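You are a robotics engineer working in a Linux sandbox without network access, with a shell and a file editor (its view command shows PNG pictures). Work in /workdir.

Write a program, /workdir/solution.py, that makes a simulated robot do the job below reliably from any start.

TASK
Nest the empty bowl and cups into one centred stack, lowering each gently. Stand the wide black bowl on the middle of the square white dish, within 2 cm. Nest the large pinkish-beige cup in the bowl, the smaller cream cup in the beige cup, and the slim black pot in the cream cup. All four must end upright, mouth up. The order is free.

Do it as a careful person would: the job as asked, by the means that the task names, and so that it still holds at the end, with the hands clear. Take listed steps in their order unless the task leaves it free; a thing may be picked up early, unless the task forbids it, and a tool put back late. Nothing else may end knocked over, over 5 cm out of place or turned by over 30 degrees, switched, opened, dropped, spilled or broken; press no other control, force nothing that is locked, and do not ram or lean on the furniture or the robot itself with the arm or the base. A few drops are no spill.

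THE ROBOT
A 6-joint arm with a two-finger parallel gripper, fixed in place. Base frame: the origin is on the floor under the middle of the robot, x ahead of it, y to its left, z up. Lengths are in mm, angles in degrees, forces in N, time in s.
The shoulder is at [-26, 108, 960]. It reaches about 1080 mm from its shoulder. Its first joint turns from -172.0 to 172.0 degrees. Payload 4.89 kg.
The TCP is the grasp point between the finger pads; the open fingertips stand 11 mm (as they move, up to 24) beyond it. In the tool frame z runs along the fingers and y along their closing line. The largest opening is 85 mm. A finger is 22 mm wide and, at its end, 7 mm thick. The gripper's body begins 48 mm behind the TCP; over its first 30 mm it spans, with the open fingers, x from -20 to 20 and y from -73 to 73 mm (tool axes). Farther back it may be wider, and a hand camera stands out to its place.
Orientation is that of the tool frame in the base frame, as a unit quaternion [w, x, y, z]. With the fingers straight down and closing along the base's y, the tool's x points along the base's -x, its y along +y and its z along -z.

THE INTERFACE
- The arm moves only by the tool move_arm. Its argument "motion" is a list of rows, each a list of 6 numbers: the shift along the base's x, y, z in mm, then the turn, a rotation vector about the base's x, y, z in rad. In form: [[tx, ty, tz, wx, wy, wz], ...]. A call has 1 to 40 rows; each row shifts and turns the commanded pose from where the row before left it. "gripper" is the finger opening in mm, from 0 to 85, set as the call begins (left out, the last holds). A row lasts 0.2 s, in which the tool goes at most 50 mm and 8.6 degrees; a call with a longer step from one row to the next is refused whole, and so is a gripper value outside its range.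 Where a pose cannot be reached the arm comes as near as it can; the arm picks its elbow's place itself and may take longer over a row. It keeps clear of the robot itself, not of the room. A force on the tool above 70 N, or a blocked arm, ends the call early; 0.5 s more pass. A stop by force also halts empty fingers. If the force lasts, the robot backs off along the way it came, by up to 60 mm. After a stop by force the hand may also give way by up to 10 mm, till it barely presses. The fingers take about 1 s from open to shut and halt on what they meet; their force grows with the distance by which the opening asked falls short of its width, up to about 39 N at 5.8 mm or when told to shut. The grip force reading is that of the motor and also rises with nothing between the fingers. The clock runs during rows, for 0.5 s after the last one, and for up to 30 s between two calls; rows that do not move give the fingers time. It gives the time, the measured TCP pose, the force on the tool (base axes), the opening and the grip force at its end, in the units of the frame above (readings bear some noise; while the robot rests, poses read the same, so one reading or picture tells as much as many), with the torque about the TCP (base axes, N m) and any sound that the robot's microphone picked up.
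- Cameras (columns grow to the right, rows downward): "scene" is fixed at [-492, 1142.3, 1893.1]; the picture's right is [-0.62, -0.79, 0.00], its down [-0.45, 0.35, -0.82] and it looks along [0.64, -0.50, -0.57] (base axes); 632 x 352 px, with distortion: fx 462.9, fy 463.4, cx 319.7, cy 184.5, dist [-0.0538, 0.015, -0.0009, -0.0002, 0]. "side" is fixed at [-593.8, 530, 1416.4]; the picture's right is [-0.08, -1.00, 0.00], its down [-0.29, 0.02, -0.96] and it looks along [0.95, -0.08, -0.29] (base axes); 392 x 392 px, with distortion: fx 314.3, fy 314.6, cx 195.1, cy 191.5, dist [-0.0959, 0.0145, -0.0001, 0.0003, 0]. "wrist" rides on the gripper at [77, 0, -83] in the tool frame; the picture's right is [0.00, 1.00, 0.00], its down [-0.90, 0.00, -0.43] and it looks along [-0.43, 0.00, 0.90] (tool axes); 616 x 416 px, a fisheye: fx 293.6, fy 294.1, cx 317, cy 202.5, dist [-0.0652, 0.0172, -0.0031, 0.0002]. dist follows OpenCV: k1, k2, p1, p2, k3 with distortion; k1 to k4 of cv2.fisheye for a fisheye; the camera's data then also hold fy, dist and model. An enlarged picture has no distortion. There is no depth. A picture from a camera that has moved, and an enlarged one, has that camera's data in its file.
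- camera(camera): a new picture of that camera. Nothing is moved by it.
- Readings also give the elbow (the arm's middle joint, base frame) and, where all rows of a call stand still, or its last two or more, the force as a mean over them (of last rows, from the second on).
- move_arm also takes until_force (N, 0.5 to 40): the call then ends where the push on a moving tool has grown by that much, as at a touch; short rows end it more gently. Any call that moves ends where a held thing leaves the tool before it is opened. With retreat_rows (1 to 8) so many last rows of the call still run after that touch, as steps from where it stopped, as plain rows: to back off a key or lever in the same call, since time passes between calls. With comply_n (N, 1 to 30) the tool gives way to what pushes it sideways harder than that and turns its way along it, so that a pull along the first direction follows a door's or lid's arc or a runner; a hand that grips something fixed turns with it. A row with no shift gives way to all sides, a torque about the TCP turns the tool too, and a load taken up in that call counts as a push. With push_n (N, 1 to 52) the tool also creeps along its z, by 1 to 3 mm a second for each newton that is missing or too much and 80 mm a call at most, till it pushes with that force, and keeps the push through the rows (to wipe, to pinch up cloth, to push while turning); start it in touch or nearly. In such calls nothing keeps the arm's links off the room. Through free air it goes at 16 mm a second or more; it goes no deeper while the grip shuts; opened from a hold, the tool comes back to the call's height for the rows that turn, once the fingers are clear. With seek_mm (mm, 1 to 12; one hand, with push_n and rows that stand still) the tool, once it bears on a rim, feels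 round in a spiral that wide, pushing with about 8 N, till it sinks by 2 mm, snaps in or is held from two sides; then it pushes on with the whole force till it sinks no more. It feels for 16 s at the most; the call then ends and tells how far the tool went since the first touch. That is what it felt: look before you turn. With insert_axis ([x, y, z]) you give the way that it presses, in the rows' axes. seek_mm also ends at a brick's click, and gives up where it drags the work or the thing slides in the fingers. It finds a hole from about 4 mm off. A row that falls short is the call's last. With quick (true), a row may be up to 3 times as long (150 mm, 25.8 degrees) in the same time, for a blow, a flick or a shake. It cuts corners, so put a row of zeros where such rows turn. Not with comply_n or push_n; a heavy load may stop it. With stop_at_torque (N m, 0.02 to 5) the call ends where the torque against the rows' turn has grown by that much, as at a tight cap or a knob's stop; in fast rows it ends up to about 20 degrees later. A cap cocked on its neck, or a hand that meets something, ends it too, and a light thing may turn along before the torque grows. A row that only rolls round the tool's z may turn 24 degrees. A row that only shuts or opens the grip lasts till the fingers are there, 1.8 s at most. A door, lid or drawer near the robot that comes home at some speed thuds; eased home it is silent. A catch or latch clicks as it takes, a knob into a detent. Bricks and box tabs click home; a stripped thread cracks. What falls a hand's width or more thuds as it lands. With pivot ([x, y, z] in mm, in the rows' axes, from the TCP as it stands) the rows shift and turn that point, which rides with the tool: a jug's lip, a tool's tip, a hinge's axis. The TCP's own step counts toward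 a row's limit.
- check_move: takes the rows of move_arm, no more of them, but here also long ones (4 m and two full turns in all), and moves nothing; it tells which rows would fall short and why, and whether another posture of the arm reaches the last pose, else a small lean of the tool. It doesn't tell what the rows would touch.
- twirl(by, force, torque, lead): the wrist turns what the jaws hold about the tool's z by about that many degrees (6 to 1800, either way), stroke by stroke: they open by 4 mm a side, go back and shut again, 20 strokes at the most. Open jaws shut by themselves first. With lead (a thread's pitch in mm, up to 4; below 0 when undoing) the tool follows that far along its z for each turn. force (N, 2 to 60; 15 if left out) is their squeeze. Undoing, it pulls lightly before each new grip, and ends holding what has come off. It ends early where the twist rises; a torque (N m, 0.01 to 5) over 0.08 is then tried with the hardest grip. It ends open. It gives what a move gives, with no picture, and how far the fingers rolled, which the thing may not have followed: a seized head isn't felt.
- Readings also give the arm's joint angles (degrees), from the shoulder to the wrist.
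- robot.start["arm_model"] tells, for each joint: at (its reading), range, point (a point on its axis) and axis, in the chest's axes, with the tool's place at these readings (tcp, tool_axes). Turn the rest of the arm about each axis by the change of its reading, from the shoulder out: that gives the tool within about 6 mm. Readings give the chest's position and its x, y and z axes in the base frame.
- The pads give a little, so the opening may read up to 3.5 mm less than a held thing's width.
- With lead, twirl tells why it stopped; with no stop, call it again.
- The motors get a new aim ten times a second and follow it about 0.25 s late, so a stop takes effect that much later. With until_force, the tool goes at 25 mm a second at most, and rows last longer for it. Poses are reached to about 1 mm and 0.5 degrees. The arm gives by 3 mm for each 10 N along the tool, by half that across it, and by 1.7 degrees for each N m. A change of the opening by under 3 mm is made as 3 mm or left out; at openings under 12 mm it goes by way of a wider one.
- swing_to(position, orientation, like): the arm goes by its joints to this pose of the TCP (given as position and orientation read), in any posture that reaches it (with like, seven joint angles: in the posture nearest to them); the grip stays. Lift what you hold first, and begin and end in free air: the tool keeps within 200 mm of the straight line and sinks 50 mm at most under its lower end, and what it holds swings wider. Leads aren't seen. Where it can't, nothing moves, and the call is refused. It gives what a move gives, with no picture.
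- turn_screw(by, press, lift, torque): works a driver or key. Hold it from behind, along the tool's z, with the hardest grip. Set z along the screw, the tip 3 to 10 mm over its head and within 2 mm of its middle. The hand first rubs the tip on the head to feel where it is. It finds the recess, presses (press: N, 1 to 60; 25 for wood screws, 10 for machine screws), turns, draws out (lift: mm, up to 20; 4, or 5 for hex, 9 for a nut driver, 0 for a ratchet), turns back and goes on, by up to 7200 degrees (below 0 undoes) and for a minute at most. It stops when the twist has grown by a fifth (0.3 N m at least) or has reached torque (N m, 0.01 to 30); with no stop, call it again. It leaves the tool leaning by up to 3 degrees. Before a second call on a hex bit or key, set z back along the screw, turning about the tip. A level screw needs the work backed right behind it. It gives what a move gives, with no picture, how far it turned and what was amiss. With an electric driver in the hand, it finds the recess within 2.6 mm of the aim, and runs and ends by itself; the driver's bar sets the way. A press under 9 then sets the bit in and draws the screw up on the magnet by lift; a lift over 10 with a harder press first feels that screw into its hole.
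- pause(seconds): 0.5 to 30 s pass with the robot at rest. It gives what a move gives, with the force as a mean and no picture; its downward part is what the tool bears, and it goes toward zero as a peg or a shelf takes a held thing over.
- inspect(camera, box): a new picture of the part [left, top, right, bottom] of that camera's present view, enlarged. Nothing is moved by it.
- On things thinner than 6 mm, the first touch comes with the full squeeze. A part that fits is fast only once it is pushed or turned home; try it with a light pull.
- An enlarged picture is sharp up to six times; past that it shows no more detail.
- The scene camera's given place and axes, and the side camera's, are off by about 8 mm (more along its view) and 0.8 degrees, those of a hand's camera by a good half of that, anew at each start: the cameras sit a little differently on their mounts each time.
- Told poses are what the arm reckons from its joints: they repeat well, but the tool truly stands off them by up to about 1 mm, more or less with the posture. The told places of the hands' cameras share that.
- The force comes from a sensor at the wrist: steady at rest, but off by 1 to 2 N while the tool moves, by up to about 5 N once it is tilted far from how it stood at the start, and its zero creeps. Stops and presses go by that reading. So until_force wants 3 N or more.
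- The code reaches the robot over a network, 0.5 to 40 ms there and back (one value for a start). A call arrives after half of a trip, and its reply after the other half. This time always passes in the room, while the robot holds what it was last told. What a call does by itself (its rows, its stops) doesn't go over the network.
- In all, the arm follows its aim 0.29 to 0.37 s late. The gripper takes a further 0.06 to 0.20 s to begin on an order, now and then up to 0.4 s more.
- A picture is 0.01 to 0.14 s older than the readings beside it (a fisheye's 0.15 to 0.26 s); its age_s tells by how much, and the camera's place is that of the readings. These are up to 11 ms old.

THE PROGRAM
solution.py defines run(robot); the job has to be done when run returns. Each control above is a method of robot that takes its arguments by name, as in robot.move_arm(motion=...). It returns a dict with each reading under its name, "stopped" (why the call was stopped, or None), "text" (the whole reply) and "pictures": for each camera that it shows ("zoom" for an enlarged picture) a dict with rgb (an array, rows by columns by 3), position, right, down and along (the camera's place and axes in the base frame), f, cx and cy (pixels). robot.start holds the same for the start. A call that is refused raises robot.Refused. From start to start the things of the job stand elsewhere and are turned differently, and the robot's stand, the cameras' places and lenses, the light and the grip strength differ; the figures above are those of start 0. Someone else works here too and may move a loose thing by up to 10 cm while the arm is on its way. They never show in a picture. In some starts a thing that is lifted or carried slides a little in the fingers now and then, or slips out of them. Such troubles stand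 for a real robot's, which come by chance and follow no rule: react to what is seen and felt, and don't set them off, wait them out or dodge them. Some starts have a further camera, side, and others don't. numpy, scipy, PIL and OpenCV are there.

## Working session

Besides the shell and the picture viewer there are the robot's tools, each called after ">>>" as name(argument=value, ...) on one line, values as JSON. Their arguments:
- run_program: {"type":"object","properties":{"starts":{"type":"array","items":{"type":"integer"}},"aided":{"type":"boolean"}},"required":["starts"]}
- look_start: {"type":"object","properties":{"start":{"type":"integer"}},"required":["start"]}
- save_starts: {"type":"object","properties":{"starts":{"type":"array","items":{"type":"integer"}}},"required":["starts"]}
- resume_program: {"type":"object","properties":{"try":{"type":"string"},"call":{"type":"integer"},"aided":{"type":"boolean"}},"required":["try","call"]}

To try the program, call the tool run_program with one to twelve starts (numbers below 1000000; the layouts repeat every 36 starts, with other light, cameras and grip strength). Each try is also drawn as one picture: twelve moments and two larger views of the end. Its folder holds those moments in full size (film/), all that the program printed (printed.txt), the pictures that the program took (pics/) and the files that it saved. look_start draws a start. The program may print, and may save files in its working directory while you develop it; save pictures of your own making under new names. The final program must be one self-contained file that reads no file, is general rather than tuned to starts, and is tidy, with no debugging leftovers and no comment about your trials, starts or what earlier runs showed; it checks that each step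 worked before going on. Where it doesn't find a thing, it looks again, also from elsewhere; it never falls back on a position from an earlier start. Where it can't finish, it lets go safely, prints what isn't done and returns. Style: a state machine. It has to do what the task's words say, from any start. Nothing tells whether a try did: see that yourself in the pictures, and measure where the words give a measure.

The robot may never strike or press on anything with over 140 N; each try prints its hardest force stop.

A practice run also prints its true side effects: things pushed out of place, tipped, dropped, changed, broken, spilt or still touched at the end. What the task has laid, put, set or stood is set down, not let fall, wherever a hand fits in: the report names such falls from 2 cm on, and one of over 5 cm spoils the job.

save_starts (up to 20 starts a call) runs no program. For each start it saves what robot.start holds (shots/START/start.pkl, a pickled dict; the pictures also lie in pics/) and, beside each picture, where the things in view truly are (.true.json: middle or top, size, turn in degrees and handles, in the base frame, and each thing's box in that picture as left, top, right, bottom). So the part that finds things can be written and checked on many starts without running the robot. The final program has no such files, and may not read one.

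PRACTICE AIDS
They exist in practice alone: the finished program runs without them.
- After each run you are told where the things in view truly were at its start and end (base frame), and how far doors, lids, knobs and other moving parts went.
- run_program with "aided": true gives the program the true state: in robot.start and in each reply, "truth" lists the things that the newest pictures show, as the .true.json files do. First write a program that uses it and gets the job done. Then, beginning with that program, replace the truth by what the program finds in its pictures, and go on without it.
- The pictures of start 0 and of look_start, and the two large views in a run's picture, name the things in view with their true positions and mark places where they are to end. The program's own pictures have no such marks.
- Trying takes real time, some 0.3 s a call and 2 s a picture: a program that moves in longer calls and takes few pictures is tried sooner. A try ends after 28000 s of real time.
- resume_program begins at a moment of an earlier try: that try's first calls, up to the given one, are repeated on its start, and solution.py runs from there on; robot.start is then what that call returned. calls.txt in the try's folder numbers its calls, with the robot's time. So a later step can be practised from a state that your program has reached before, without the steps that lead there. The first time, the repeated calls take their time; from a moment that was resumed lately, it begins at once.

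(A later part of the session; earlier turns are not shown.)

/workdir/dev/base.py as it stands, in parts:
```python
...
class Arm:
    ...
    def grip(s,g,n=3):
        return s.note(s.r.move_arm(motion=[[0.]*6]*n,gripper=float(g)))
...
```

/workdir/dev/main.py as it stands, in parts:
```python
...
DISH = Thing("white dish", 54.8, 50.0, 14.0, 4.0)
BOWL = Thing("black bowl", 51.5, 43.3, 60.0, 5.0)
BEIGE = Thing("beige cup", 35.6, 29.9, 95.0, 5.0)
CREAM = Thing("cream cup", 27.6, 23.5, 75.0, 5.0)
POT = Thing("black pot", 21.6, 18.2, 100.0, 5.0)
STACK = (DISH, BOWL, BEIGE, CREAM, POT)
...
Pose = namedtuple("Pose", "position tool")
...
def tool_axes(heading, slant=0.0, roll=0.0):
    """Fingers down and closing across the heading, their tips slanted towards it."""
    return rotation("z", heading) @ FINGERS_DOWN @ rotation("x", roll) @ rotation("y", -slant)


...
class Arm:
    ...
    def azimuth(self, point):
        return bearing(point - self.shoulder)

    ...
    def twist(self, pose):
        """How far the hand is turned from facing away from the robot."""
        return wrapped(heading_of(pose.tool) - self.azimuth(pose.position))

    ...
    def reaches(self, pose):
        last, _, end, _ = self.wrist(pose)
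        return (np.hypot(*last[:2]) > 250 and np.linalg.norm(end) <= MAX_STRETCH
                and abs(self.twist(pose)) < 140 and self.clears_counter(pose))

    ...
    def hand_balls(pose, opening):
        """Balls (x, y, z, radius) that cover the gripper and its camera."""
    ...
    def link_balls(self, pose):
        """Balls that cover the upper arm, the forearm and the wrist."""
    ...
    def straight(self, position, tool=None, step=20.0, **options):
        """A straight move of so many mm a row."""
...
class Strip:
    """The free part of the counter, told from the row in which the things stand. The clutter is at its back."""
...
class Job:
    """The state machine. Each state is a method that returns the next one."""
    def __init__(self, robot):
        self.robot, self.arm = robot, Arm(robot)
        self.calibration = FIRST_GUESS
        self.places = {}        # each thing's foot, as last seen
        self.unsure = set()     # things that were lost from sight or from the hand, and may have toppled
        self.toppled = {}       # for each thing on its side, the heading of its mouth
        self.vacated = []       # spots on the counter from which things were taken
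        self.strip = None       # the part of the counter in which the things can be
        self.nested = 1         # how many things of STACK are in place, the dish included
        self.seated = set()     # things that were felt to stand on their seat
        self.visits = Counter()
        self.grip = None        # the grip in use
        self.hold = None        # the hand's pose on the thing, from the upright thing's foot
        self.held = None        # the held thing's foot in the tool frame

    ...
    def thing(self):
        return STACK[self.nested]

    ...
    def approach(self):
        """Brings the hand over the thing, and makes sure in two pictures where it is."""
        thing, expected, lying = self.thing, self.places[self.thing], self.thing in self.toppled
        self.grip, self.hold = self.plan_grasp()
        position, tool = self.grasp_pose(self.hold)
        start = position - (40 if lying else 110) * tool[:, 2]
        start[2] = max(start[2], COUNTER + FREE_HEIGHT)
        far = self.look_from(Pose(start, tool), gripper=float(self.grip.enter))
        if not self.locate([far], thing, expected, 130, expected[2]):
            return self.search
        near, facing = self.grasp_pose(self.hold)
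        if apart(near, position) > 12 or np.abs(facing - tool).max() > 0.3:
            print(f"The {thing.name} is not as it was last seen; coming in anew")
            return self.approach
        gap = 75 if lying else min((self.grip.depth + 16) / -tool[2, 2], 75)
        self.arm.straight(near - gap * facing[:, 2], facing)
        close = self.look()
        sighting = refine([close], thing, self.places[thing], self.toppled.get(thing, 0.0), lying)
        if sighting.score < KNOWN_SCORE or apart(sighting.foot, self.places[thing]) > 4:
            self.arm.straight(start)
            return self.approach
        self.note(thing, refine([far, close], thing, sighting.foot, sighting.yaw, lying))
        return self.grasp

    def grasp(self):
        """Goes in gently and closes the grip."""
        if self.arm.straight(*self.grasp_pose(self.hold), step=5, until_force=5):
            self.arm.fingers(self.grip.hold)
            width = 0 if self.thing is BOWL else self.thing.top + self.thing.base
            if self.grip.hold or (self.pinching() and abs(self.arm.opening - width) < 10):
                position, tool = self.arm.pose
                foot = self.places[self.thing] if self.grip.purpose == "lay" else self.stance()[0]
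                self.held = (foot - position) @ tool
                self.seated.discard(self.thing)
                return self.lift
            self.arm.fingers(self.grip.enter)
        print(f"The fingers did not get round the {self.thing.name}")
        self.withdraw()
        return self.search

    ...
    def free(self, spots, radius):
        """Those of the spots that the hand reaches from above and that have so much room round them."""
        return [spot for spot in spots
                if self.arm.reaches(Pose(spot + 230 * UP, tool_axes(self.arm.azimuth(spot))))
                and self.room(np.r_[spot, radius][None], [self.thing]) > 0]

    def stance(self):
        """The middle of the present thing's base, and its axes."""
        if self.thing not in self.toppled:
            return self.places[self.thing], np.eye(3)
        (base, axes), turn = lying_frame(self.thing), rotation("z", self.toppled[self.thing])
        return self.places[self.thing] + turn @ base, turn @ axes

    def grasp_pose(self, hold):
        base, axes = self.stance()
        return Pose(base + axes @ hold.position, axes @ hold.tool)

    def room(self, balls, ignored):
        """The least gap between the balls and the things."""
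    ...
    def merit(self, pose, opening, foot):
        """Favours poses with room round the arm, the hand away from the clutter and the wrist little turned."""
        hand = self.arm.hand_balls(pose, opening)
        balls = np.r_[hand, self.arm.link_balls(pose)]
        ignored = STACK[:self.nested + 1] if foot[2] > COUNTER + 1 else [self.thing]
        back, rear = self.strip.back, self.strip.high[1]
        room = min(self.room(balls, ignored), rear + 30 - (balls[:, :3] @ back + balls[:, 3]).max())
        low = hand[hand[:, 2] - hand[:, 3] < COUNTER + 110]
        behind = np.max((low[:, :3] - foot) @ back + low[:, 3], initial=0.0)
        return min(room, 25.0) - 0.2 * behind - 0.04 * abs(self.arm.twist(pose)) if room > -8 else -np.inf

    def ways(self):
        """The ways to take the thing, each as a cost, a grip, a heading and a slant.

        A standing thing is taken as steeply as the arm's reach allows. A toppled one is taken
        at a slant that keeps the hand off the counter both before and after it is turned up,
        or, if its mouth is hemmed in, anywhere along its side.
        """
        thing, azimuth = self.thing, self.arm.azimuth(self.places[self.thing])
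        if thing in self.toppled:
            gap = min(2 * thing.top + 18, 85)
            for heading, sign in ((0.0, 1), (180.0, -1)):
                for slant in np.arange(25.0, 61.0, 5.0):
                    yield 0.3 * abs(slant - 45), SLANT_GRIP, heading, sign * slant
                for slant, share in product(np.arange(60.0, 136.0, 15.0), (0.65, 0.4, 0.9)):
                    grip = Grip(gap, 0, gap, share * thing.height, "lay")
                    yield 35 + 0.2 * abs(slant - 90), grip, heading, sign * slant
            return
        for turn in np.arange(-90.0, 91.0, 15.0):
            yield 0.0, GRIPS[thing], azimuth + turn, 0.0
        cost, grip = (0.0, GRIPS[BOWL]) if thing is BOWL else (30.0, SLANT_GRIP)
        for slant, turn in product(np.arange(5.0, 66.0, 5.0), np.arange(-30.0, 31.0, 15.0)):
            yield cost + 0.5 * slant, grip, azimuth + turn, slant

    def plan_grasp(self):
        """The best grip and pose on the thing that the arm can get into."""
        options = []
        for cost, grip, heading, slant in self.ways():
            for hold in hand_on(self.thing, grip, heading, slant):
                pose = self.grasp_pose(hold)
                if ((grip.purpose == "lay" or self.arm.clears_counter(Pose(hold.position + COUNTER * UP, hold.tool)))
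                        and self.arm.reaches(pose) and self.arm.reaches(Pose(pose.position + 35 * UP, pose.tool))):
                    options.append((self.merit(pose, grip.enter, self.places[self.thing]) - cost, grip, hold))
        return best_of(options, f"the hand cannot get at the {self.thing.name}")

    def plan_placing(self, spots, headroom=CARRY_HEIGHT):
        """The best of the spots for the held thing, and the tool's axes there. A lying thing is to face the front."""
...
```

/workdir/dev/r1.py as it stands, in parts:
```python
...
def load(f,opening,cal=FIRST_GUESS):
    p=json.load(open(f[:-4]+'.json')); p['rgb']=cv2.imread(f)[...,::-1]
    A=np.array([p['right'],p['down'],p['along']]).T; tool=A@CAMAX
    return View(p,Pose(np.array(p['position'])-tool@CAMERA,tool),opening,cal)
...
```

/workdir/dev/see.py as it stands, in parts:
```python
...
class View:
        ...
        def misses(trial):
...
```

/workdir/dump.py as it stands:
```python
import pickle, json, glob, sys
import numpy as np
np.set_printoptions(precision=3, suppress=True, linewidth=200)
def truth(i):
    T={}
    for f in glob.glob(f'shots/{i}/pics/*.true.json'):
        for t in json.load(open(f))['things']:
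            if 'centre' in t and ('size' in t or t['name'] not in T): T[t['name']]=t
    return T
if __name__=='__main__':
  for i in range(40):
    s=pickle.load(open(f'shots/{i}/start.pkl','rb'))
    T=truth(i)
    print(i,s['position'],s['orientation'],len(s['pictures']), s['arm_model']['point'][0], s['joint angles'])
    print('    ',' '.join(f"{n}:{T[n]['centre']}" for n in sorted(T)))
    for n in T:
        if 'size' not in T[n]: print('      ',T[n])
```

```bash
cd /workdir && cp dev/main_v5.py solution.py; for d in runs/026_*; do echo == $d; cut -c1-170 $d/log.txt | sed 's/ p \[[^]]*\]//' ; done
```

```text
== runs/026_start46
[ 40.0] survey_blbowl     -> approach  op 85.3 cal [ 3.  -0.9 -0.9  0.3  0.1  0. ] dish[ 0.5 -1.3] cup[-0.7 -0.1] cup[-1.  -0.1] bowl[ 0.3 -0.6] 
[ 72.7] approach_blbowl   -> grasp     op 30.7 place err [-0.2 -0.3  0. ] true [496. 512. 880.] tilt 0  cpu 0.3 
[ 77.5] grasp_blbowl      -> lift      op 4.4  cpu 0.0 
[ 79.7] lift_blbowl       -> carry     op 4.4 held err [ 0.2 -0.2  1.1] depth 29 tilt 1 cpu 0.1 
[ 86.7] carry_blbowl      -> lower     op 4.4 held err [-0.1  0.4  1. ] depth 29 tilt 1 support err [-0.2  0.4  0. ] cpu 0.3 
[101.6] lower_blbowl      -> check     op 24.7  cpu 0.0 
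The black bowl stands 1.1 mm from the middle of the white dish
[106.5] check_blbowl      -> approach  op 24.7 place err [ 0.5 -0.3  0. ] true [409. 270. 884.] tilt 0  score 0.49 cpu 0.3 
   (laid beige cup towards 119 )
The beige cup lay on its side; I will lay it on a free spot
   (hemmed beige cup [411.9 138.  880. ] 496 5 )
[207.6] approach_becup    -> grasp     op 80.3 place err [-0.4 -0.2  0. ] true [413. 138. 880.] tilt 87 135.375 cpu 1.0 
[213.6] grasp_becup       -> lift      op 69.2  cpu 0.0 
The beige cup lay on its side; I will stand it on a free spot
[215.8] lift_becup        -> stage     op 69.2 held err [ 34.  -33.7  53.9] depth 34 tilt 86 cpu 0.0 
[240.5] stage_becup       -> approach  op 80.3  cpu 0.2 
[251.7] approach_becup    -> grasp     op 85.3 place err [0.  0.2 0. ] true [496. 512. 880.] tilt 0  cpu 1.1 
[256.7] grasp_becup       -> lift      op 70.5  cpu 0.0 
[258.9] lift_becup        -> carry     op 70.5 held err [-0.2  0.3 -0.1] depth 31 tilt 0 cpu 0.1 
[266.5] carry_becup       -> lower     op 70.5 held err [-1.2  0.4  1.1] depth 32 tilt 0 support err [0.5 0.2 0. ] cpu 0.2 
[280.8] lower_becup       -> check     op 85.3  cpu 0.0 
The beige cup stands 1.7 mm from the middle of the black bowl
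[285.9] check_becup       -> approach  op 85.3 place err [0.  0.9 0. ] true [411. 270. 889.] tilt 0  score 0.62 cpu 0.3 
   (laid cream cup towards 16 )
The cream cup lay on its side; I will lay it on a free spot
   (hemmed cream cup [422.7 153.1 880. ] 500 16 )
[390.0] approach_crcup    -> grasp     op 80.3 place err [-0.   0.1  0. ] true [423. 154. 880.] tilt 88 139.875 cpu 0.8 
The fingers did not get round the cream cup
[394.5] grasp_crcup       -> search    op 80.3  cpu 0.0 
[408.1] search_crcup      -> approach  op 80.3 place err [-0.5 -0.1  0. ] true [423. 154. 880.] tilt 88 139.875 cpu 5.3 
[418.0] approach_crcup    -> grasp     op 80.3 place err [-0.3  0.1  0. ] true [423. 154. 880.] tilt 88 139.875 cpu 0.9 
The fingers did not get round the cream cup
[422.6] grasp_crcup       -> search    op 80.3  cpu 0.0 
[436.2] search_crcup      -> approach  op 80.3 place err [-0.5 -0.1  0. ] true [423. 154. 880.] tilt 88 139.875 cpu 3.2 
[443.8] approach_crcup    -> grasp     op 80.3 place err [-0.   0.1  0. ] true [423. 154. 880.] tilt 88 140.25 cpu 0.8 
The fingers did not get round the cream cup
[448.4] grasp_crcup       -> search    op 80.3  cpu 0.0 
[462.0] search_crcup      -> approach  op 80.3 place err [-0.5  0.1  0. ] true [423. 154. 880.] tilt 88 140.25 cpu 4.5 
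[471.3] approach_crcup    -> grasp     op 80.3 place err [-0.3  0.1  0. ] true [423. 154. 880.] tilt 88 139.875 cpu 1.1 
The fingers did not get round the cream cup
[475.7] grasp_crcup       -> search    op 80.3  cpu 0.0 
[489.3] search_crcup      -> approach  op 80.3 place err [-0.5  0.1  0. ] true [423. 154. 880.] tilt 88 139.875 cpu 5.1 
[499.1] approach_crcup    -> grasp     op 80.3 place err [-0.3  0.1  0. ] true [423. 154. 880.] tilt 88 139.875 cpu 1.0 
The fingers did not get round the cream cup
[503.8] grasp_crcup       -> search    op 80.3  cpu 0.0 
[517.4] search_crcup      -> approach  op 80.3 place err [-0.5  0.1  0. ] true [423. 154. 880.] tilt 88 139.875 cpu 7.2 
[529.1] approach_crcup    -> grasp     op 80.3 place err [-0.3  0.1  0. ] true [423. 154. 880.] tilt 88 140.25 cpu 0.9 
The fingers did not get round the cream cup
[533.8] grasp_crcup       -> search    op 80.3  cpu 0.0 
[547.4] search_crcup      -> approach  op 80.3 place err [-0.5 -0.1  0. ] true [423. 154. 880.] tilt 88 140.25 cpu 6.2 
[558.1] approach_crcup    -> grasp     op 80.3 place err [-0.3  0.1  0. ] true [423. 154. 880.] tilt 88 139.875 cpu 0.8 
The fingers did not get round the cream cup
[562.7] grasp_crcup       -> search    op 80.3  cpu 0.0 
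[576.3] search_crcup      -> approach  op 80.3 place err [-0.8 -0.1  0. ] true [423. 154. 880.] tilt 88 140.25 cpu 4.5 
[585.4] approach_crcup    -> grasp     op 80.3 place err [-0.  -0.1  0. ] true [423. 154. 880.] tilt 88 139.875 cpu 0.8 
The fingers did not get round the cream cup
[589.8] grasp_crcup       -> search    op 80.3  cpu 0.0 
[603.4] search_crcup      -> approach  op 80.3 place err [-0.8  0.1  0. ] true [423. 154. 880.] tilt 88 139.875 cpu 3.5 
[611.2] approach_crcup    -> grasp     op 80.3 place err [-0.   0.1  0. ] true [423. 154. 880.] tilt 88 140.25 cpu 0.7 
The fingers did not get round the cream cup
[615.6] grasp_crcup       -> search    op 80.3  cpu 0.0 
[629.3] search_crcup      -> approach  op 80.3 place err [-0.5 -0.1  0. ] true [423. 154. 880.] tilt 88 139.875 cpu 3.3 
[637.4] approach_crcup    -> grasp     op 80.3 place err [ 0.2 -0.1  0. ] true [423. 154. 880.] tilt 88 140.25 cpu 1.2 
The fingers did not get round the cream cup
[642.0] grasp_crcup       -> search    op 80.3  cpu 0.0 
[655.6] search_crcup      -> approach  op 80.3 place err [-0.8  0.4  0. ] true [423. 154. 880.] tilt 88 140.25 cpu 3.5 
Stopped, because the step 'approach' keeps failing. Not nested: cream cup, black pot
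== runs/026_start52
[ 39.8] survey_blbowl     -> approach  op 85.2 cal [ 5.3  1.9  1.1  0.5 -0.2 -0.1] dish[0.8 1.1] cup[-0.8  0.8] cup[-0.8  0.8] bowl[-0.8  1.3] po
[ 70.7] approach_blbowl   -> grasp     op 30.0 place err [-1.2  0.3  0. ] true [551. 466. 880.] tilt 0  cpu 0.3 
[ 75.6] grasp_blbowl      -> lift      op 6.4  cpu 0.0 
[ 77.8] lift_blbowl       -> carry     op 6.4 held err [-1.5  0.8  1.8] depth 30 tilt 1 cpu 0.1 
[ 84.1] carry_blbowl      -> lower     op 6.4 held err [-1.   0.4  1.4] depth 30 tilt 1 support err [-1.2  1.3  0. ] cpu 0.3 
[ 98.9] lower_blbowl      -> check     op 24.8  cpu 0.0 
The black bowl stands 0.5 mm from the middle of the white dish
[103.7] check_blbowl      -> approach  op 24.8 place err [-0.8  0.3  0. ] true [476. 282. 884.] tilt 0  score 0.53 cpu 0.3 
   (laid beige cup towards 260 )
The beige cup lay on its side; I will lay it on a free spot
   (hemmed beige cup [588.6 339.  880. ] 256 29 )
[212.3] approach_becup    -> grasp     op 80.0 place err [0.8 0.3 0. ] true [588. 339. 880.] tilt 88 255.75 cpu 1.0 
The fingers did not get round the beige cup
[219.0] grasp_becup       -> search    op 80.0  cpu 0.0 
[235.1] search_becup      -> approach  op 80.0 place err [-0.2  0.5  0. ] true [588. 339. 880.] tilt 88 255.75 cpu 9.9 
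[250.3] approach_becup    -> grasp     op 80.0 place err [0.8 0.  0. ] true [588. 339. 880.] tilt 88 255.75 cpu 1.3 
The fingers did not get round the beige cup
[256.9] grasp_becup       -> search    op 80.0  cpu 0.0 
[273.0] search_becup      -> approach  op 80.0 place err [-0.2  0.5  0. ] true [588. 339. 880.] tilt 88 255.375 cpu 8.7 
[287.5] approach_becup    -> grasp     op 80.0 place err [0.6 0.3 0. ] true [588. 339. 880.] tilt 88 256.125 cpu 1.3 
The fingers did not get round the beige cup
[294.2] grasp_becup       -> search    op 80.0  cpu 0.0 
[310.4] search_becup      -> approach  op 80.0 place err [-0.4  0.3  0. ] true [588. 339. 880.] tilt 88 255.375 cpu 10.0 
[326.1] approach_becup    -> grasp     op 80.0 place err [0.6 0.3 0. ] true [588. 339. 880.] tilt 88 255.75 cpu 1.3 
The fingers did not get round the beige cup
[332.8] grasp_becup       -> search    op 80.0  cpu 0.0 
[349.0] search_becup      -> approach  op 80.0 place err [-0.4  0.3  0. ] true [588. 339. 880.] tilt 88 255.75 cpu 11.7 
[366.3] approach_becup    -> grasp     op 80.0 place err [0.8 0.3 0. ] true [588. 339. 880.] tilt 88 255.75 cpu 1.2 
The fingers did not get round the beige cup
[372.7] grasp_becup       -> search    op 80.0  cpu 0.0 
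[388.8] search_becup      -> approach  op 80.0 place err [-0.2  0.3  0. ] true [588. 339. 880.] tilt 88 255.375 cpu 11.6 
[405.8] approach_becup    -> grasp     op 80.0 place err [0.8 0.3 0. ] true [588. 339. 880.] tilt 88 256.125 cpu 1.0 
The fingers did not get round the beige cup
[412.4] grasp_becup       -> search    op 80.0  cpu 0.0 
[428.5] search_becup      -> approach  op 80.0 place err [-0.2  0.5  0. ] true [588. 339. 880.] tilt 88 255.375 cpu 12.0 
[446.2] approach_becup    -> grasp     op 80.0 place err [0.6 0.3 0. ] true [588. 339. 880.] tilt 88 255.75 cpu 1.3 
The fingers did not get round the beige cup
[452.9] grasp_becup       -> search    op 80.0  cpu 0.0 
[469.1] search_becup      -> approach  op 80.0 place err [-0.4  0.5  0. ] true [588. 339. 880.] tilt 88 255.75 cpu 9.0 
[483.7] approach_becup    -> grasp     op 80.0 place err [0.8 0.3 0. ] true [588. 339. 880.] tilt 88 255.75 cpu 1.3 
The fingers did not get round the beige cup
[490.4] grasp_becup       -> search    op 80.0  cpu 0.0 
[506.6] search_becup      -> approach  op 80.0 place err [-0.2  0.3  0. ] true [588. 339. 880.] tilt 88 255.375 cpu 8.4 
[520.4] approach_becup    -> grasp     op 80.0 place err [0.6 0.3 0. ] true [588. 339. 880.] tilt 88 256.125 cpu 1.1 
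The fingers did not get round the beige cup
[527.1] grasp_becup       -> search    op 80.0  cpu 0.0 
[543.2] search_becup      -> approach  op 80.0 place err [-0.2  0.5  0. ] true [588. 339. 880.] tilt 88 255.375 cpu 8.0 
[556.6] approach_becup    -> grasp     op 80.0 place err [0.8 0.3 0. ] true [588. 339. 880.] tilt 88 256.125 cpu 1.0 
The fingers did not get round the beige cup
[563.2] grasp_becup       -> search    op 80.0  cpu 0.0 
[579.3] search_becup      -> approach  op 80.0 place err [-0.2  0.5  0. ] true [588. 339. 880.] tilt 88 255.375 cpu 8.3 
Stopped, because the step 'approach' keeps failing. Not nested: beige cup, cream cup, black pot
== runs/026_start63
[ 40.5] survey_blbowl     -> approach  op 85.3 cal [-2.5 -0.7 -0.7  0.1  0.1 -0. ] dish[-1.2 -1.8] cup[-1.  -0.8] cup[-1.2 -1.1] bowl[ 0.2 -2.3] 
[ 71.8] approach_blbowl   -> approach  op 30.0 place err [ 27.8 -91.6   0. ] true [620. 684. 880.] tilt 0  cpu 0.3 
The black bowl is not as it was last seen; coming in anew
[ 73.2] approach_blbowl   -> approach  op 30.0 place err [ 0.8 -1.8  0. ] true [620. 684. 880.] tilt 0  cpu 0.2 
[ 77.2] approach_blbowl   -> grasp     op 30.0 place err [ 0.8 -1.8  0. ] true [620. 684. 880.] tilt 0  cpu 0.3 
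[ 82.3] grasp_blbowl      -> lift      op 5.9  cpu 0.0 
[ 84.6] lift_blbowl       -> carry     op 5.9 held err [ 0.1 -1.3  0.8] depth 29 tilt 1 cpu 0.1 
[ 92.1] carry_blbowl      -> lower     op 5.9 held err [-0.  -0.7  0.4] depth 29 tilt 1 support err [-0.2 -1.1  0. ] cpu 0.3 
[106.9] lower_blbowl      -> check     op 24.8  cpu 0.0 
The black bowl stands 1.1 mm from the middle of the white dish
[112.0] check_blbowl      -> approach  op 24.8 place err [ 0.8 -1.6  0. ] true [583. 380. 884.] tilt 0  score 0.43 cpu 0.3 
   (laid beige cup towards 335 )
The beige cup lay on its side; I will lay it on a free spot
   (hemmed beige cup [581.5 260.5 880. ] 508 85 )
[222.0] approach_becup    -> grasp     op 79.9 place err [-1.2 -1.5  0. ] true [582. 263. 880.] tilt 87 148.5 cpu 1.0 
The fingers did not get round the beige cup
[228.4] grasp_becup       -> search    op 79.9  cpu 0.0 
[242.6] search_becup      -> approach  op 79.9 place err [-1.5 -2.   0. ] true [582. 263. 880.] tilt 87 148.5 cpu 6.9 
[254.4] approach_becup    -> grasp     op 79.9 place err [-1.2 -1.5  0. ] true [582. 263. 880.] tilt 87 148.5 cpu 0.9 
The fingers did not get round the beige cup
[260.9] grasp_becup       -> search    op 79.9  cpu 0.0 
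[275.1] search_becup      -> approach  op 79.9 place err [-1.2 -1.7  0. ] true [582. 263. 880.] tilt 87 148.875 cpu 5.9 
[286.1] approach_becup    -> grasp     op 79.9 place err [-1.  -1.7  0. ] true [582. 263. 880.] tilt 87 148.5 cpu 1.1 
The fingers did not get round the beige cup
[292.6] grasp_becup       -> search    op 79.9  cpu 0.0 
[306.7] search_becup      -> approach  op 79.9 place err [-1.5 -2.   0. ] true [582. 263. 880.] tilt 87 148.5 cpu 5.7 
[317.7] approach_becup    -> grasp     op 79.9 place err [-1.2 -1.5  0. ] true [582. 263. 880.] tilt 87 148.5 cpu 1.2 
The fingers did not get round the beige cup
[324.4] grasp_becup       -> search    op 79.9  cpu 0.0 
[338.5] search_becup      -> approach  op 79.9 place err [-1.2 -2.   0. ] true [582. 263. 880.] tilt 87 148.5 cpu 6.7 
[350.5] approach_becup    -> grasp     op 79.9 place err [-1.5 -1.5  0. ] true [582. 263. 880.] tilt 87 148.5 cpu 1.2 
The fingers did not get round the beige cup
[356.8] grasp_becup       -> search    op 79.9  cpu 0.0 
[370.9] search_becup      -> approach  op 79.9 place err [-1.5 -2.   0. ] true [582. 263. 880.] tilt 87 148.5 cpu 6.2 
[382.1] approach_becup    -> grasp     op 79.9 place err [-1.5 -1.2  0. ] true [582. 263. 880.] tilt 87 148.5 cpu 0.9 
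The fingers did not get round the beige cup
[388.8] grasp_becup       -> search    op 79.9  cpu 0.0 
[403.0] search_becup      -> approach  op 79.9 place err [-1.5 -2.   0. ] true [582. 263. 880.] tilt 87 148.5 cpu 5.8 
[413.9] approach_becup    -> grasp     op 79.9 place err [-1.2 -1.5  0. ] true [582. 263. 880.] tilt 87 148.5 cpu 1.1 
The fingers did not get round the beige cup
[420.6] grasp_becup       -> search    op 79.9  cpu 0.0 
[434.7] search_becup      -> approach  op 79.9 place err [-1.5 -2.   0. ] true [582. 263. 880.] tilt 87 148.5 cpu 6.7 
[446.8] approach_becup    -> grasp     op 79.9 place err [-1.2 -1.5  0. ] true [582. 263. 880.] tilt 87 148.5 cpu 1.3 
The fingers did not get round the beige cup
[453.1] grasp_becup       -> search    op 79.9  cpu 0.0 
[467.3] search_becup      -> approach  op 79.9 place err [-1.2 -2.   0. ] true [582. 263. 880.] tilt 87 148.5 cpu 6.7 
[479.1] approach_becup    -> grasp     op 79.9 place err [-1.5 -1.5  0. ] true [582. 263. 880.] tilt 87 148.5 cpu 1.2 
The fingers did not get round the beige cup
[485.6] grasp_becup       -> search    op 79.9  cpu 0.0 
[499.8] search_becup      -> approach  op 79.9 place err [-1.2 -2.2  0. ] true [582. 263. 880.] tilt 87 148.875 cpu 5.7 
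[510.4] approach_becup    -> grasp     op 79.9 place err [-1.5 -1.5  0. ] true [582. 263. 880.] tilt 87 148.5 cpu 0.9 
The fingers did not get round the beige cup
[516.7] grasp_becup       -> search    op 79.9  cpu 0.0 
[530.8] search_becup      -> approach  op 79.9 place err [-1.2 -2.   0. ] true [582. 263. 880.] tilt 87 148.875 cpu 7.7 
Stopped, because the step 'approach' keeps failing. Not nested: beige cup, cream cup, black pot
== runs/026_start68
[ 40.2] survey_blbowl     -> approach  op 85.2 cal [ 3.9  4.3 -9.8 -0.1 -0.  -0.2] dish[1.1 1. ] cup[0.3 1. ] cup[0.6 0.5] bowl[0.6 1. ] pot[0.3 
[ 69.8] approach_blbowl   -> grasp     op 30.4 place err [-0.4  0.5  0. ] true [445. 525. 880.] tilt 0  cpu 0.3 
[ 74.9] grasp_blbowl      -> lift      op 5.2  cpu 0.0 
[ 77.1] lift_blbowl       -> carry     op 5.2 held err [-0.9  0.8  2.2] depth 30 tilt 1 cpu 0.1 
[ 85.8] carry_blbowl      -> lower     op 4.8 held err [-1.   1.7  2. ] depth 30 tilt 1 support err [0.3 1.5 0. ] cpu 0.3 
[100.3] lower_blbowl      -> check     op 24.8  cpu 0.0 
The black bowl stands 1.8 mm from the middle of the white dish
[105.6] check_blbowl      -> approach  op 24.8 place err [1.1 0.2 0. ] true [438. 121. 884.] tilt 0  score 0.49 cpu 0.3 
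   (laid beige cup towards 323 )
The beige cup lay on its side; I will lay it on a free spot
   !! 166.4 [573.3, 185.7, 941.3] None ['mean force', "joints allow a turn about the tool's z of", 'stopped in row 8'] stopped in row 8: the held thing left the tool; the
   (harness grasp failed)
   !! 171.2 [575.8, 184.0, 1070.6] thud ['mean force', "joints allow a turn about the tool's z of", 'heard'] None
The beige cup is not as it was last seen; coming in anew
[171.2] approach_becup    -> approach  op 84.8 place err [1.1 1.  0. ] true [629. 149. 880.] tilt 85 323.25 cpu 0.7 
[176.7] approach_becup    -> grasp     op 84.8 place err [1.8 1.  0. ] true [629. 149. 880.] tilt 85 322.875 cpu 0.9 
[183.0] grasp_becup       -> lift      op 64.0  cpu 0.0 
The beige cup lay on its side; I will lay it on a free spot
[185.3] lift_becup        -> shift     op 64.0 held err [ 1.5  1.2 24.2] depth 119 tilt 85 cpu 0.0 
[208.8] shift_becup       -> search    op 85.2  cpu 0.1 
[220.1] search_becup      -> approach  op 85.2 place err [-0.3  1.   0. ] true [454. 506. 880.] tilt 87 171.75 cpu 5.2 
[230.8] approach_becup    -> grasp     op 80.4 place err [-0.1  1.5  0. ] true [454. 506. 880.] tilt 87 171.375 cpu 1.1 
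[237.1] grasp_becup       -> lift      op 70.0  cpu 0.0 
The beige cup lay on its side; I will stand it on a free spot
[239.3] lift_becup        -> stage     op 70.0 held err [46.  -6.7 54.7] depth 36 tilt 87 cpu 0.0 
[263.7] stage_becup       -> approach  op 80.0  cpu 0.2 
[274.4] approach_becup    -> grasp     op 85.2 place err [-0.1  1.5  0. ] true [455. 508. 880.] tilt 0  cpu 0.8 
[279.5] grasp_becup       -> lift      op 71.2  cpu 0.0 
[281.7] lift_becup        -> carry     op 71.2 held err [-0.9  1.3  0.5] depth 31 tilt 0 cpu 0.1 
[290.9] carry_becup       -> lower     op 71.2 held err [-1.   1.6  1.3] depth 31 tilt 1 support err [1.3 0.2 0. ] cpu 0.2 
[305.2] lower_becup       -> check     op 85.2  cpu 0.0 
The beige cup stands 1.6 mm from the middle of the black bowl
[309.7] check_becup       -> approach  op 85.2 place err [-0.2  1.8  0. ] true [441. 120. 889.] tilt 0  score 0.62 cpu 0.3 
   (laid cream cup towards 334 )
The cream cup lay on its side; I will lay it on a free spot
   (hemmed cream cup [448.8 253.5 880. ] 303 14 )
[420.6] approach_crcup    -> grasp     op 80.0 place err [0.1 0.  0. ] true [445. 249. 880.] tilt 87 302.25 cpu 1.1 
[426.9] grasp_crcup       -> lift      op 54.0  cpu 0.0 
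The cream cup lay on its side; I will stand it on a free spot
[429.1] lift_crcup        -> stage     op 54.0 held err [-18.6  31.9  49. ] depth 33 tilt 87 cpu 0.0 
[450.6] stage_crcup       -> approach  op 80.4  cpu 0.2 
[461.9] approach_crcup    -> grasp     op 10.0 place err [0.2 2.  0. ] true [455. 509. 880.] tilt 0  cpu 0.8 
[466.2] grasp_crcup       -> lift      op 30.4  cpu 0.0 
[468.5] lift_crcup        -> carry     op 30.4 held err [0.2 1.8 0.1] depth 18 tilt 0 cpu 0.1 
[477.4] carry_crcup       -> lower     op 30.4 held err [0.3 1.1 1.4] depth 18 tilt 1 support err [0.1 1.5 0. ] cpu 0.2 
[491.6] lower_crcup       -> check     op 10.0  cpu 0.0 
The cream cup stands 1.0 mm from the middle of the beige cup
[496.0] check_crcup       -> approach  op 10.0 place err [0.1 1.8 0. ] true [442. 120. 894.] tilt 0  FALSEPOT [np.float64(0.26366625916231323), n
   (laid black pot towards 83 )
The black pot lay on its side; I will lay it on a free spot
   !! 558.0 [424.2, 605.5, 977.5] None ["joints allow a turn about the tool's z of", 'stopped in row 6'] stopped in row 6: the held thing left the tool; the commanded pos
   (hemmed black pot [506.2  16.  880. ] 432 87 )
[598.5] approach_blpot    -> search    op 66.0 place err [  77.2 -612.     0. ] true [429. 628. 880.] tilt 89  cpu 0.3 
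[609.3] search_blpot      -> survey    op 66.0 place err [  77.2 -612.     0. ] true [429. 628. 880.] tilt 89  cpu 2.3 
[650.7] survey_blpot      -> approach  op 66.0 cal [ 3.9  4.3 -9.8 -0.1 -0.  -0.2] dish[0.8 1.2] cup[0.1 1.5] cup[0.1 1.8] bowl[1.6 0. ] pot[0.1 
[666.6] approach_blpot    -> grasp     op 80.0 place err [-0.4  1.   0. ] true [429. 628. 880.] tilt 89 83.625 cpu 0.5 
[672.6] grasp_blpot       -> lift      op 42.4  cpu 0.0 
The black pot lay on its side; I will stand it on a free spot
[674.9] lift_blpot        -> stage     op 42.4 held err [ -4.8 -48.4  42.9] depth 33 tilt 89 cpu 0.0 
[700.3] stage_blpot       -> approach  op 80.4  cpu 0.2 
[707.4] approach_blpot    -> grasp     op 66.5 place err [1.6 1.8 0. ] true [ 521. -135.  880.] tilt 0  cpu 0.6 
[711.8] grasp_blpot       -> lift      op 43.6  cpu 0.0 
[714.1] lift_blpot        -> carry     op 43.6 held err [0.6 1.6 1.1] depth 16 tilt 1 cpu 0.1 
[721.5] carry_blpot       -> lower     op 43.2 held err [1.2 2.  0.7] depth 15 tilt 1 support err [0.6 1.2 0. ] cpu 0.2 
[735.4] lower_blpot       -> check     op 50.4  cpu 0.0 
The black pot stands 0.6 mm from the middle of the cream cup
[738.6] check_blpot       -> finish    op 50.4 place err [0.3 1.8 0. ] true [442. 119. 899.] tilt 0  score 0.40 cpu 0.2 
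Done: the bowl, both cups and the pot are nested on the dish
[740.9] finish_blpot      -> None      op 50.4  cpu 0.0 
```

```bash
cd /workdir && cat > dev/r5.py <<'EOF'
import sys,pickle; sys.path[:0]=['/workdir/dev','/workdir']
from main import *
from dump import truth
np.set_printoptions(precision=1, suppress=True, linewidth=200)
TN={DISH:'pill dish',BOWL:'tint bowl',BEIGE:'brush cup',CREAM:'dosing cup',POT:'brush pot'}
class Rb: pass
for i,n,p,yaw in ((10,2,(413,138),135),(10,3,(423,154),140),(16,2,(588,339),256),(27,2,(582,263),148.5),(32,3,(445,249),302),(0,4,(488,321),100)):
    rb=Rb(); rb.start=pickle.load(open(f'/workdir/shots/{i}/start.pkl','rb')); T=truth(i); j=Job(rb)
    j.places={t:np.array([*T[k]['centre'][:2],880.]) for t,k in TN.items()}; j.strip=Strip(np.array(list(j.places.values())),j.arm.shoulder)
    for j.nested in range(1,n): j.places[j.thing]=j.seat
    j.nested=n; th=j.thing; j.places[th]=np.array([*p,880.]); j.toppled[th]=yaw; ways=j.ways
    for purpose in ('stand','lay',None):
        j.ways=lambda:(w for w in ways() if purpose in (w[1].purpose,None))
        try: g,h=j.plan_grasp()
        except Stuck: print(i,purpose,'none'); continue
        pose=j.grasp_pose(h); hb=j.arm.hand_balls(pose,g.enter)
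        print(i,th.name,purpose,'->',g.purpose,round(g.depth),'slant',round(np.degrees(np.arccos(-h.tool[2,2]))),'merit',round(j.merit(pose,g.enter,j.places[th]),1),'room on way',[round(j.room(j.arm.hand_balls(Pose(pose.position-d*pose.tool[:,2],pose.tool),g.enter),[th])) for d in (0,20,40,60)],'balls',np.array([j.room(b[None],[th]) for b in hb]).round())
EOF
python3 dev/r5.py; grep -h "" runs/026_start46/calls.txt | sed -n 150,156p
```

```text
10 beige cup stand -> stand 40 slant 60 merit -1.4 room on way [6, 7, 11, 17] balls [25. 30. 81. 78. 14. 12.  6. 72. 77. 82.]
10 beige cup lay -> lay 62 slant 75 merit 12.6 room on way [27, 34, 37, 42] balls [ 47.  41. 105.  97.  27.  35.  30.  86.  92.  99.]
10 beige cup None -> stand 40 slant 60 merit -1.4 room on way [6, 7, 11, 17] balls [25. 30. 81. 78. 14. 12.  6. 72. 77. 82.]
10 cream cup stand -> stand 40 slant 60 merit -13.4 room on way [-5, -13, -4, -3] balls [ 6. 20. 56. 39.  6.  4. -5. 61. 65. 70.]
10 cream cup lay -> lay 68 slant 75 merit 9.2 room on way [26, 32, 34, 39] balls [ 36. 126.  29.  65.  74.  79.  89.  26.  34.  28.]
10 cream cup None -> stand 40 slant 60 merit -13.4 room on way [-5, -13, -4, -3] balls [ 6. 20. 56. 39.  6.  4. -5. 61. 65. 70.]
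16 beige cup stand -> stand 40 slant 60 merit -14.5 room on way [4, 2, 5, 15] balls [  4. 101.   5.  60.  53.  41.  23.  10.   4.   5.]
16 beige cup lay -> lay 86 slant 90 merit 7.2 room on way [37, 49, 59, 65] balls [ 70.  48. 128. 120.  37.  50.  53.  95.  99.  95.]
16 beige cup None -> stand 40 slant 60 merit -14.5 room on way [4, 2, 5, 15] balls [  4. 101.   5.  60.  53.  41.  23.  10.   4.   5.]
27 beige cup stand -> stand 40 slant 55 merit -11.9 room on way [-7, -5, -3, 10] balls [25. 55. 74. 79.  5. -7.  2. 68. 74. 83.]
27 beige cup lay -> lay 86 slant 75 merit 8.1 room on way [21, 28, 31, 36] balls [ 46.  47. 101.  97.  21.  29.  24.  87.  93. 101.]
27 beige cup None -> stand 40 slant 55 merit -11.9 room on way [-7, -5, -3, 10] balls [25. 55. 74. 79.  5. -7.  2. 68. 74. 83.]
32 cream cup stand -> stand 40 slant 60 merit -14.9 room on way [6, 3, 2, 11] balls [11. 10. 66. 38. 17. 21.  6. 68. 70. 73.]
32 cream cup lay -> lay 68 slant 90 merit 9.6 room on way [39, 50, 65, 71] balls [ 68.  39. 130. 101.  43.  52.  60.  85.  93. 109.]
32 cream cup None -> stand 40 slant 60 merit -14.9 room on way [6, 3, 2, 11] balls [11. 10. 66. 38. 17. 21.  6. 68. 70. 73.]
0 stand none
0 black pot lay -> lay 65 slant 90 merit 8.1 room on way [28, 37, 51, 55] balls [ 48. 140.  33.  82.  58.  66.  84.  28.  37.  46.]
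0 black pot None -> lay 65 slant 90 merit 8.1 room on way [28, 37, 51, 55] balls [ 48. 140.  33.  82.  58.  66.  84.  28.  37.  46.]
150 390.0 s move_arm
151 390.1 s camera
152 392.1 s move_arm
153 394.5 s move_arm
154 395.9 s move_arm
155 401.1 s move_arm
156 401.1 s camera
```

```bash
cd /workdir && cp dev/main.py dev/main_v6.py && python3 - <<'EOF'
s=open('dev/main.py').read()
def rep(a,b):
    global s
    assert s.count(a)==1,(s.count(a),a)
    s=s.replace(a,b)
rep('''        return min(room, 25.0) - 0.2 * behind - 0.04 * abs(self.arm.twist(pose)) if room > -8 else -np.inf
''','''        return np.interp(room, (-8, 12, 25), (-60, 12, 25), left=-np.inf) - 0.2 * behind - 0.04 * abs(twist)
''')
rep('''        hand = self.arm.hand_balls(pose, opening)
        balls = np.r_''','''        hand, twist = self.arm.hand_balls(pose, opening), self.arm.twist(pose)
        balls = np.r_''')
rep('''yield 35 + 0.2 * abs(slant - 90)''','''yield 25 + 0.2 * abs(slant - 90)''')
rep('''        self.grip = None        # the grip in use
''','''        self.misses = []        # the tool's axes in each try since the last grasp that held
        self.grip = None        # the grip in use
''')
rep('''            self.arm.straight(start)
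            return self.approach
''','''            self.misses.append(facing)
            self.arm.straight(start)
            return self.approach
''')
rep('''                self.seated.discard(self.thing)
''','''                self.seated.discard(self.thing)
                self.misses.clear()
''')
rep('''        print(f"The fingers did not get round the {self.thing.name}")
''','''        print(f"The fingers did not get round the {self.thing.name}")
        self.misses.append(self.arm.pose.tool)
''')
rep('''        """The best grip and pose on the thing that the arm can get into."""''','''        """The best grip and pose on the thing that the arm can get into, unlike those that missed."""''')
rep('''                    options.append((self.merit(pose, grip.enter, self.places[self.thing]) - cost, grip, hold))
''','''                    misses = sum(np.abs(tool - pose.tool).max() < 0.3 for tool in self.misses)
                    merit = self.merit(pose, grip.enter, self.places[self.thing])
                    options.append((merit - cost - 15 * misses, grip, hold))
''')
open('dev/main.py','w').write(s)
EOF
awk 'length>120' dev/main.py; python3 dev/r5.py | grep None | cut -c1-110
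cat > dev/p5.py <<'EOF'
import sys,pickle,importlib; sys.path[:0]=['/workdir/dev','/workdir']
import main as N, main_v5 as O
import numpy as np
from dump import truth
class Rb: pass
def plan(M,i):
    TN={M.DISH:'pill dish',M.BOWL:'tint bowl',M.BEIGE:'brush cup',M.CREAM:'dosing cup',M.POT:'brush pot'}
    rb=Rb(); rb.start=pickle.load(open(f'/workdir/shots/{i}/start.pkl','rb')); T=truth(i); j=M.Job(rb)
    j.places={t:np.array([*T[n]['centre'][:2],880.]) for t,n in TN.items()}; F=np.array(list(j.places.values()))
    if M is N: j.strip=N.Strip(F,j.arm.shoulder)
    else:
        feet=F[:,:2]; a=np.linalg.svd(feet-feet.mean(0))[2][1]; j.back=a*np.sign(a@(feet.mean(0)-[60,0])); j.rear=(feet@j.back).max()+170
    out=[]
    def rep(tag,pose,op,ign): out.append((tag,np.round(pose.position).tolist(),round(j.arm.twist(pose)),round(np.degrees(np.arccos(min(1,-pose.tool[2,2])))),round(min(99,j.room(np.r_[j.arm.hand_balls(pose,op),j.arm.link_balls(pose)],ign)))))
    for j.nested in range(1,5):
        th=j.thing
        while True:
            j.grip,j.hold=j.plan_grasp(); g=j.grasp_pose(j.hold); rep(th.name,g,j.grip.enter,[th]); j.held=(j.stance()[0]-g.position)@g.tool; j.vacated.append(j.places[th])
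            if j.grip is not M.SLANT_GRIP: break
            if M is N: spots=j.free(j.vacated+[j.places[th]],th.top+10) or j.free(j.strip.spots,th.height)
            else: spots=[s for s in j.vacated if j.arm.reaches(M.Pose(s+230*M.UP,M.tool_axes(j.arm.azimuth(s)))) and j.room(np.r_[s+50*M.UP,th.top][None],[th])>10]
            s,tool=j.plan_placing(spots); rep('stg',M.Pose(s-tool@j.held,tool),80,[th]); j.places[th]=s
        s,tool=j.plan_placing([j.seat]); rep('put',M.Pose(s-tool@j.held,tool),j.grip.leave,M.STACK[:j.nested+1]); j.places[th]=s
    return out
low=[]
for i in range(36):
    a,b=plan(O,i),plan(N,i); low+=[(x[-1],i,x[0]) for x in b]
    if a!=b: print(i,[(x,y) for x,y in zip(a,b) if x!=y][:3],len(a),len(b))
print(sorted(low)[:8])
EOF
python3 dev/p5.py
```

```text
10 beige cup None -> lay 62 slant 75 merit 12.6 room on way [27, 34, 37, 42] balls [ 47.  41. 105.  97.  27.  
10 cream cup None -> lay 68 slant 75 merit 9.2 room on way [26, 32, 34, 39] balls [ 36. 126.  29.  65.  74.  7
16 beige cup None -> lay 86 slant 90 merit 7.2 room on way [37, 49, 59, 65] balls [ 70.  48. 128. 120.  37.  5
27 beige cup None -> lay 86 slant 75 merit 8.1 room on way [21, 28, 31, 36] balls [ 46.  47. 101.  97.  21.  2
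32 cream cup None -> lay 68 slant 90 merit 9.6 room on way [39, 50, 65, 71] balls [ 68.  39. 130. 101.  43.  5
0 black pot None -> lay 65 slant 90 merit 8.1 room on way [28, 37, 51, 55] balls [ 48. 140.  33.  82.  58.  66
[(24, 1, 'beige cup'), (25, 27, 'black pot'), (25, 27, 'put'), (27, 14, 'put'), (29, 7, 'beige cup'), (29, 33, 'black bowl'), (30, 27, 'put'), (32, 15, 'beige cup')]
```

```bash
cd /workdir && cat dev/main.py dev/tail.py dev/hem.py > solution.py; python3 -c "import ast;ast.parse(open('solution.py').read())"
```

```text
(no output)
```

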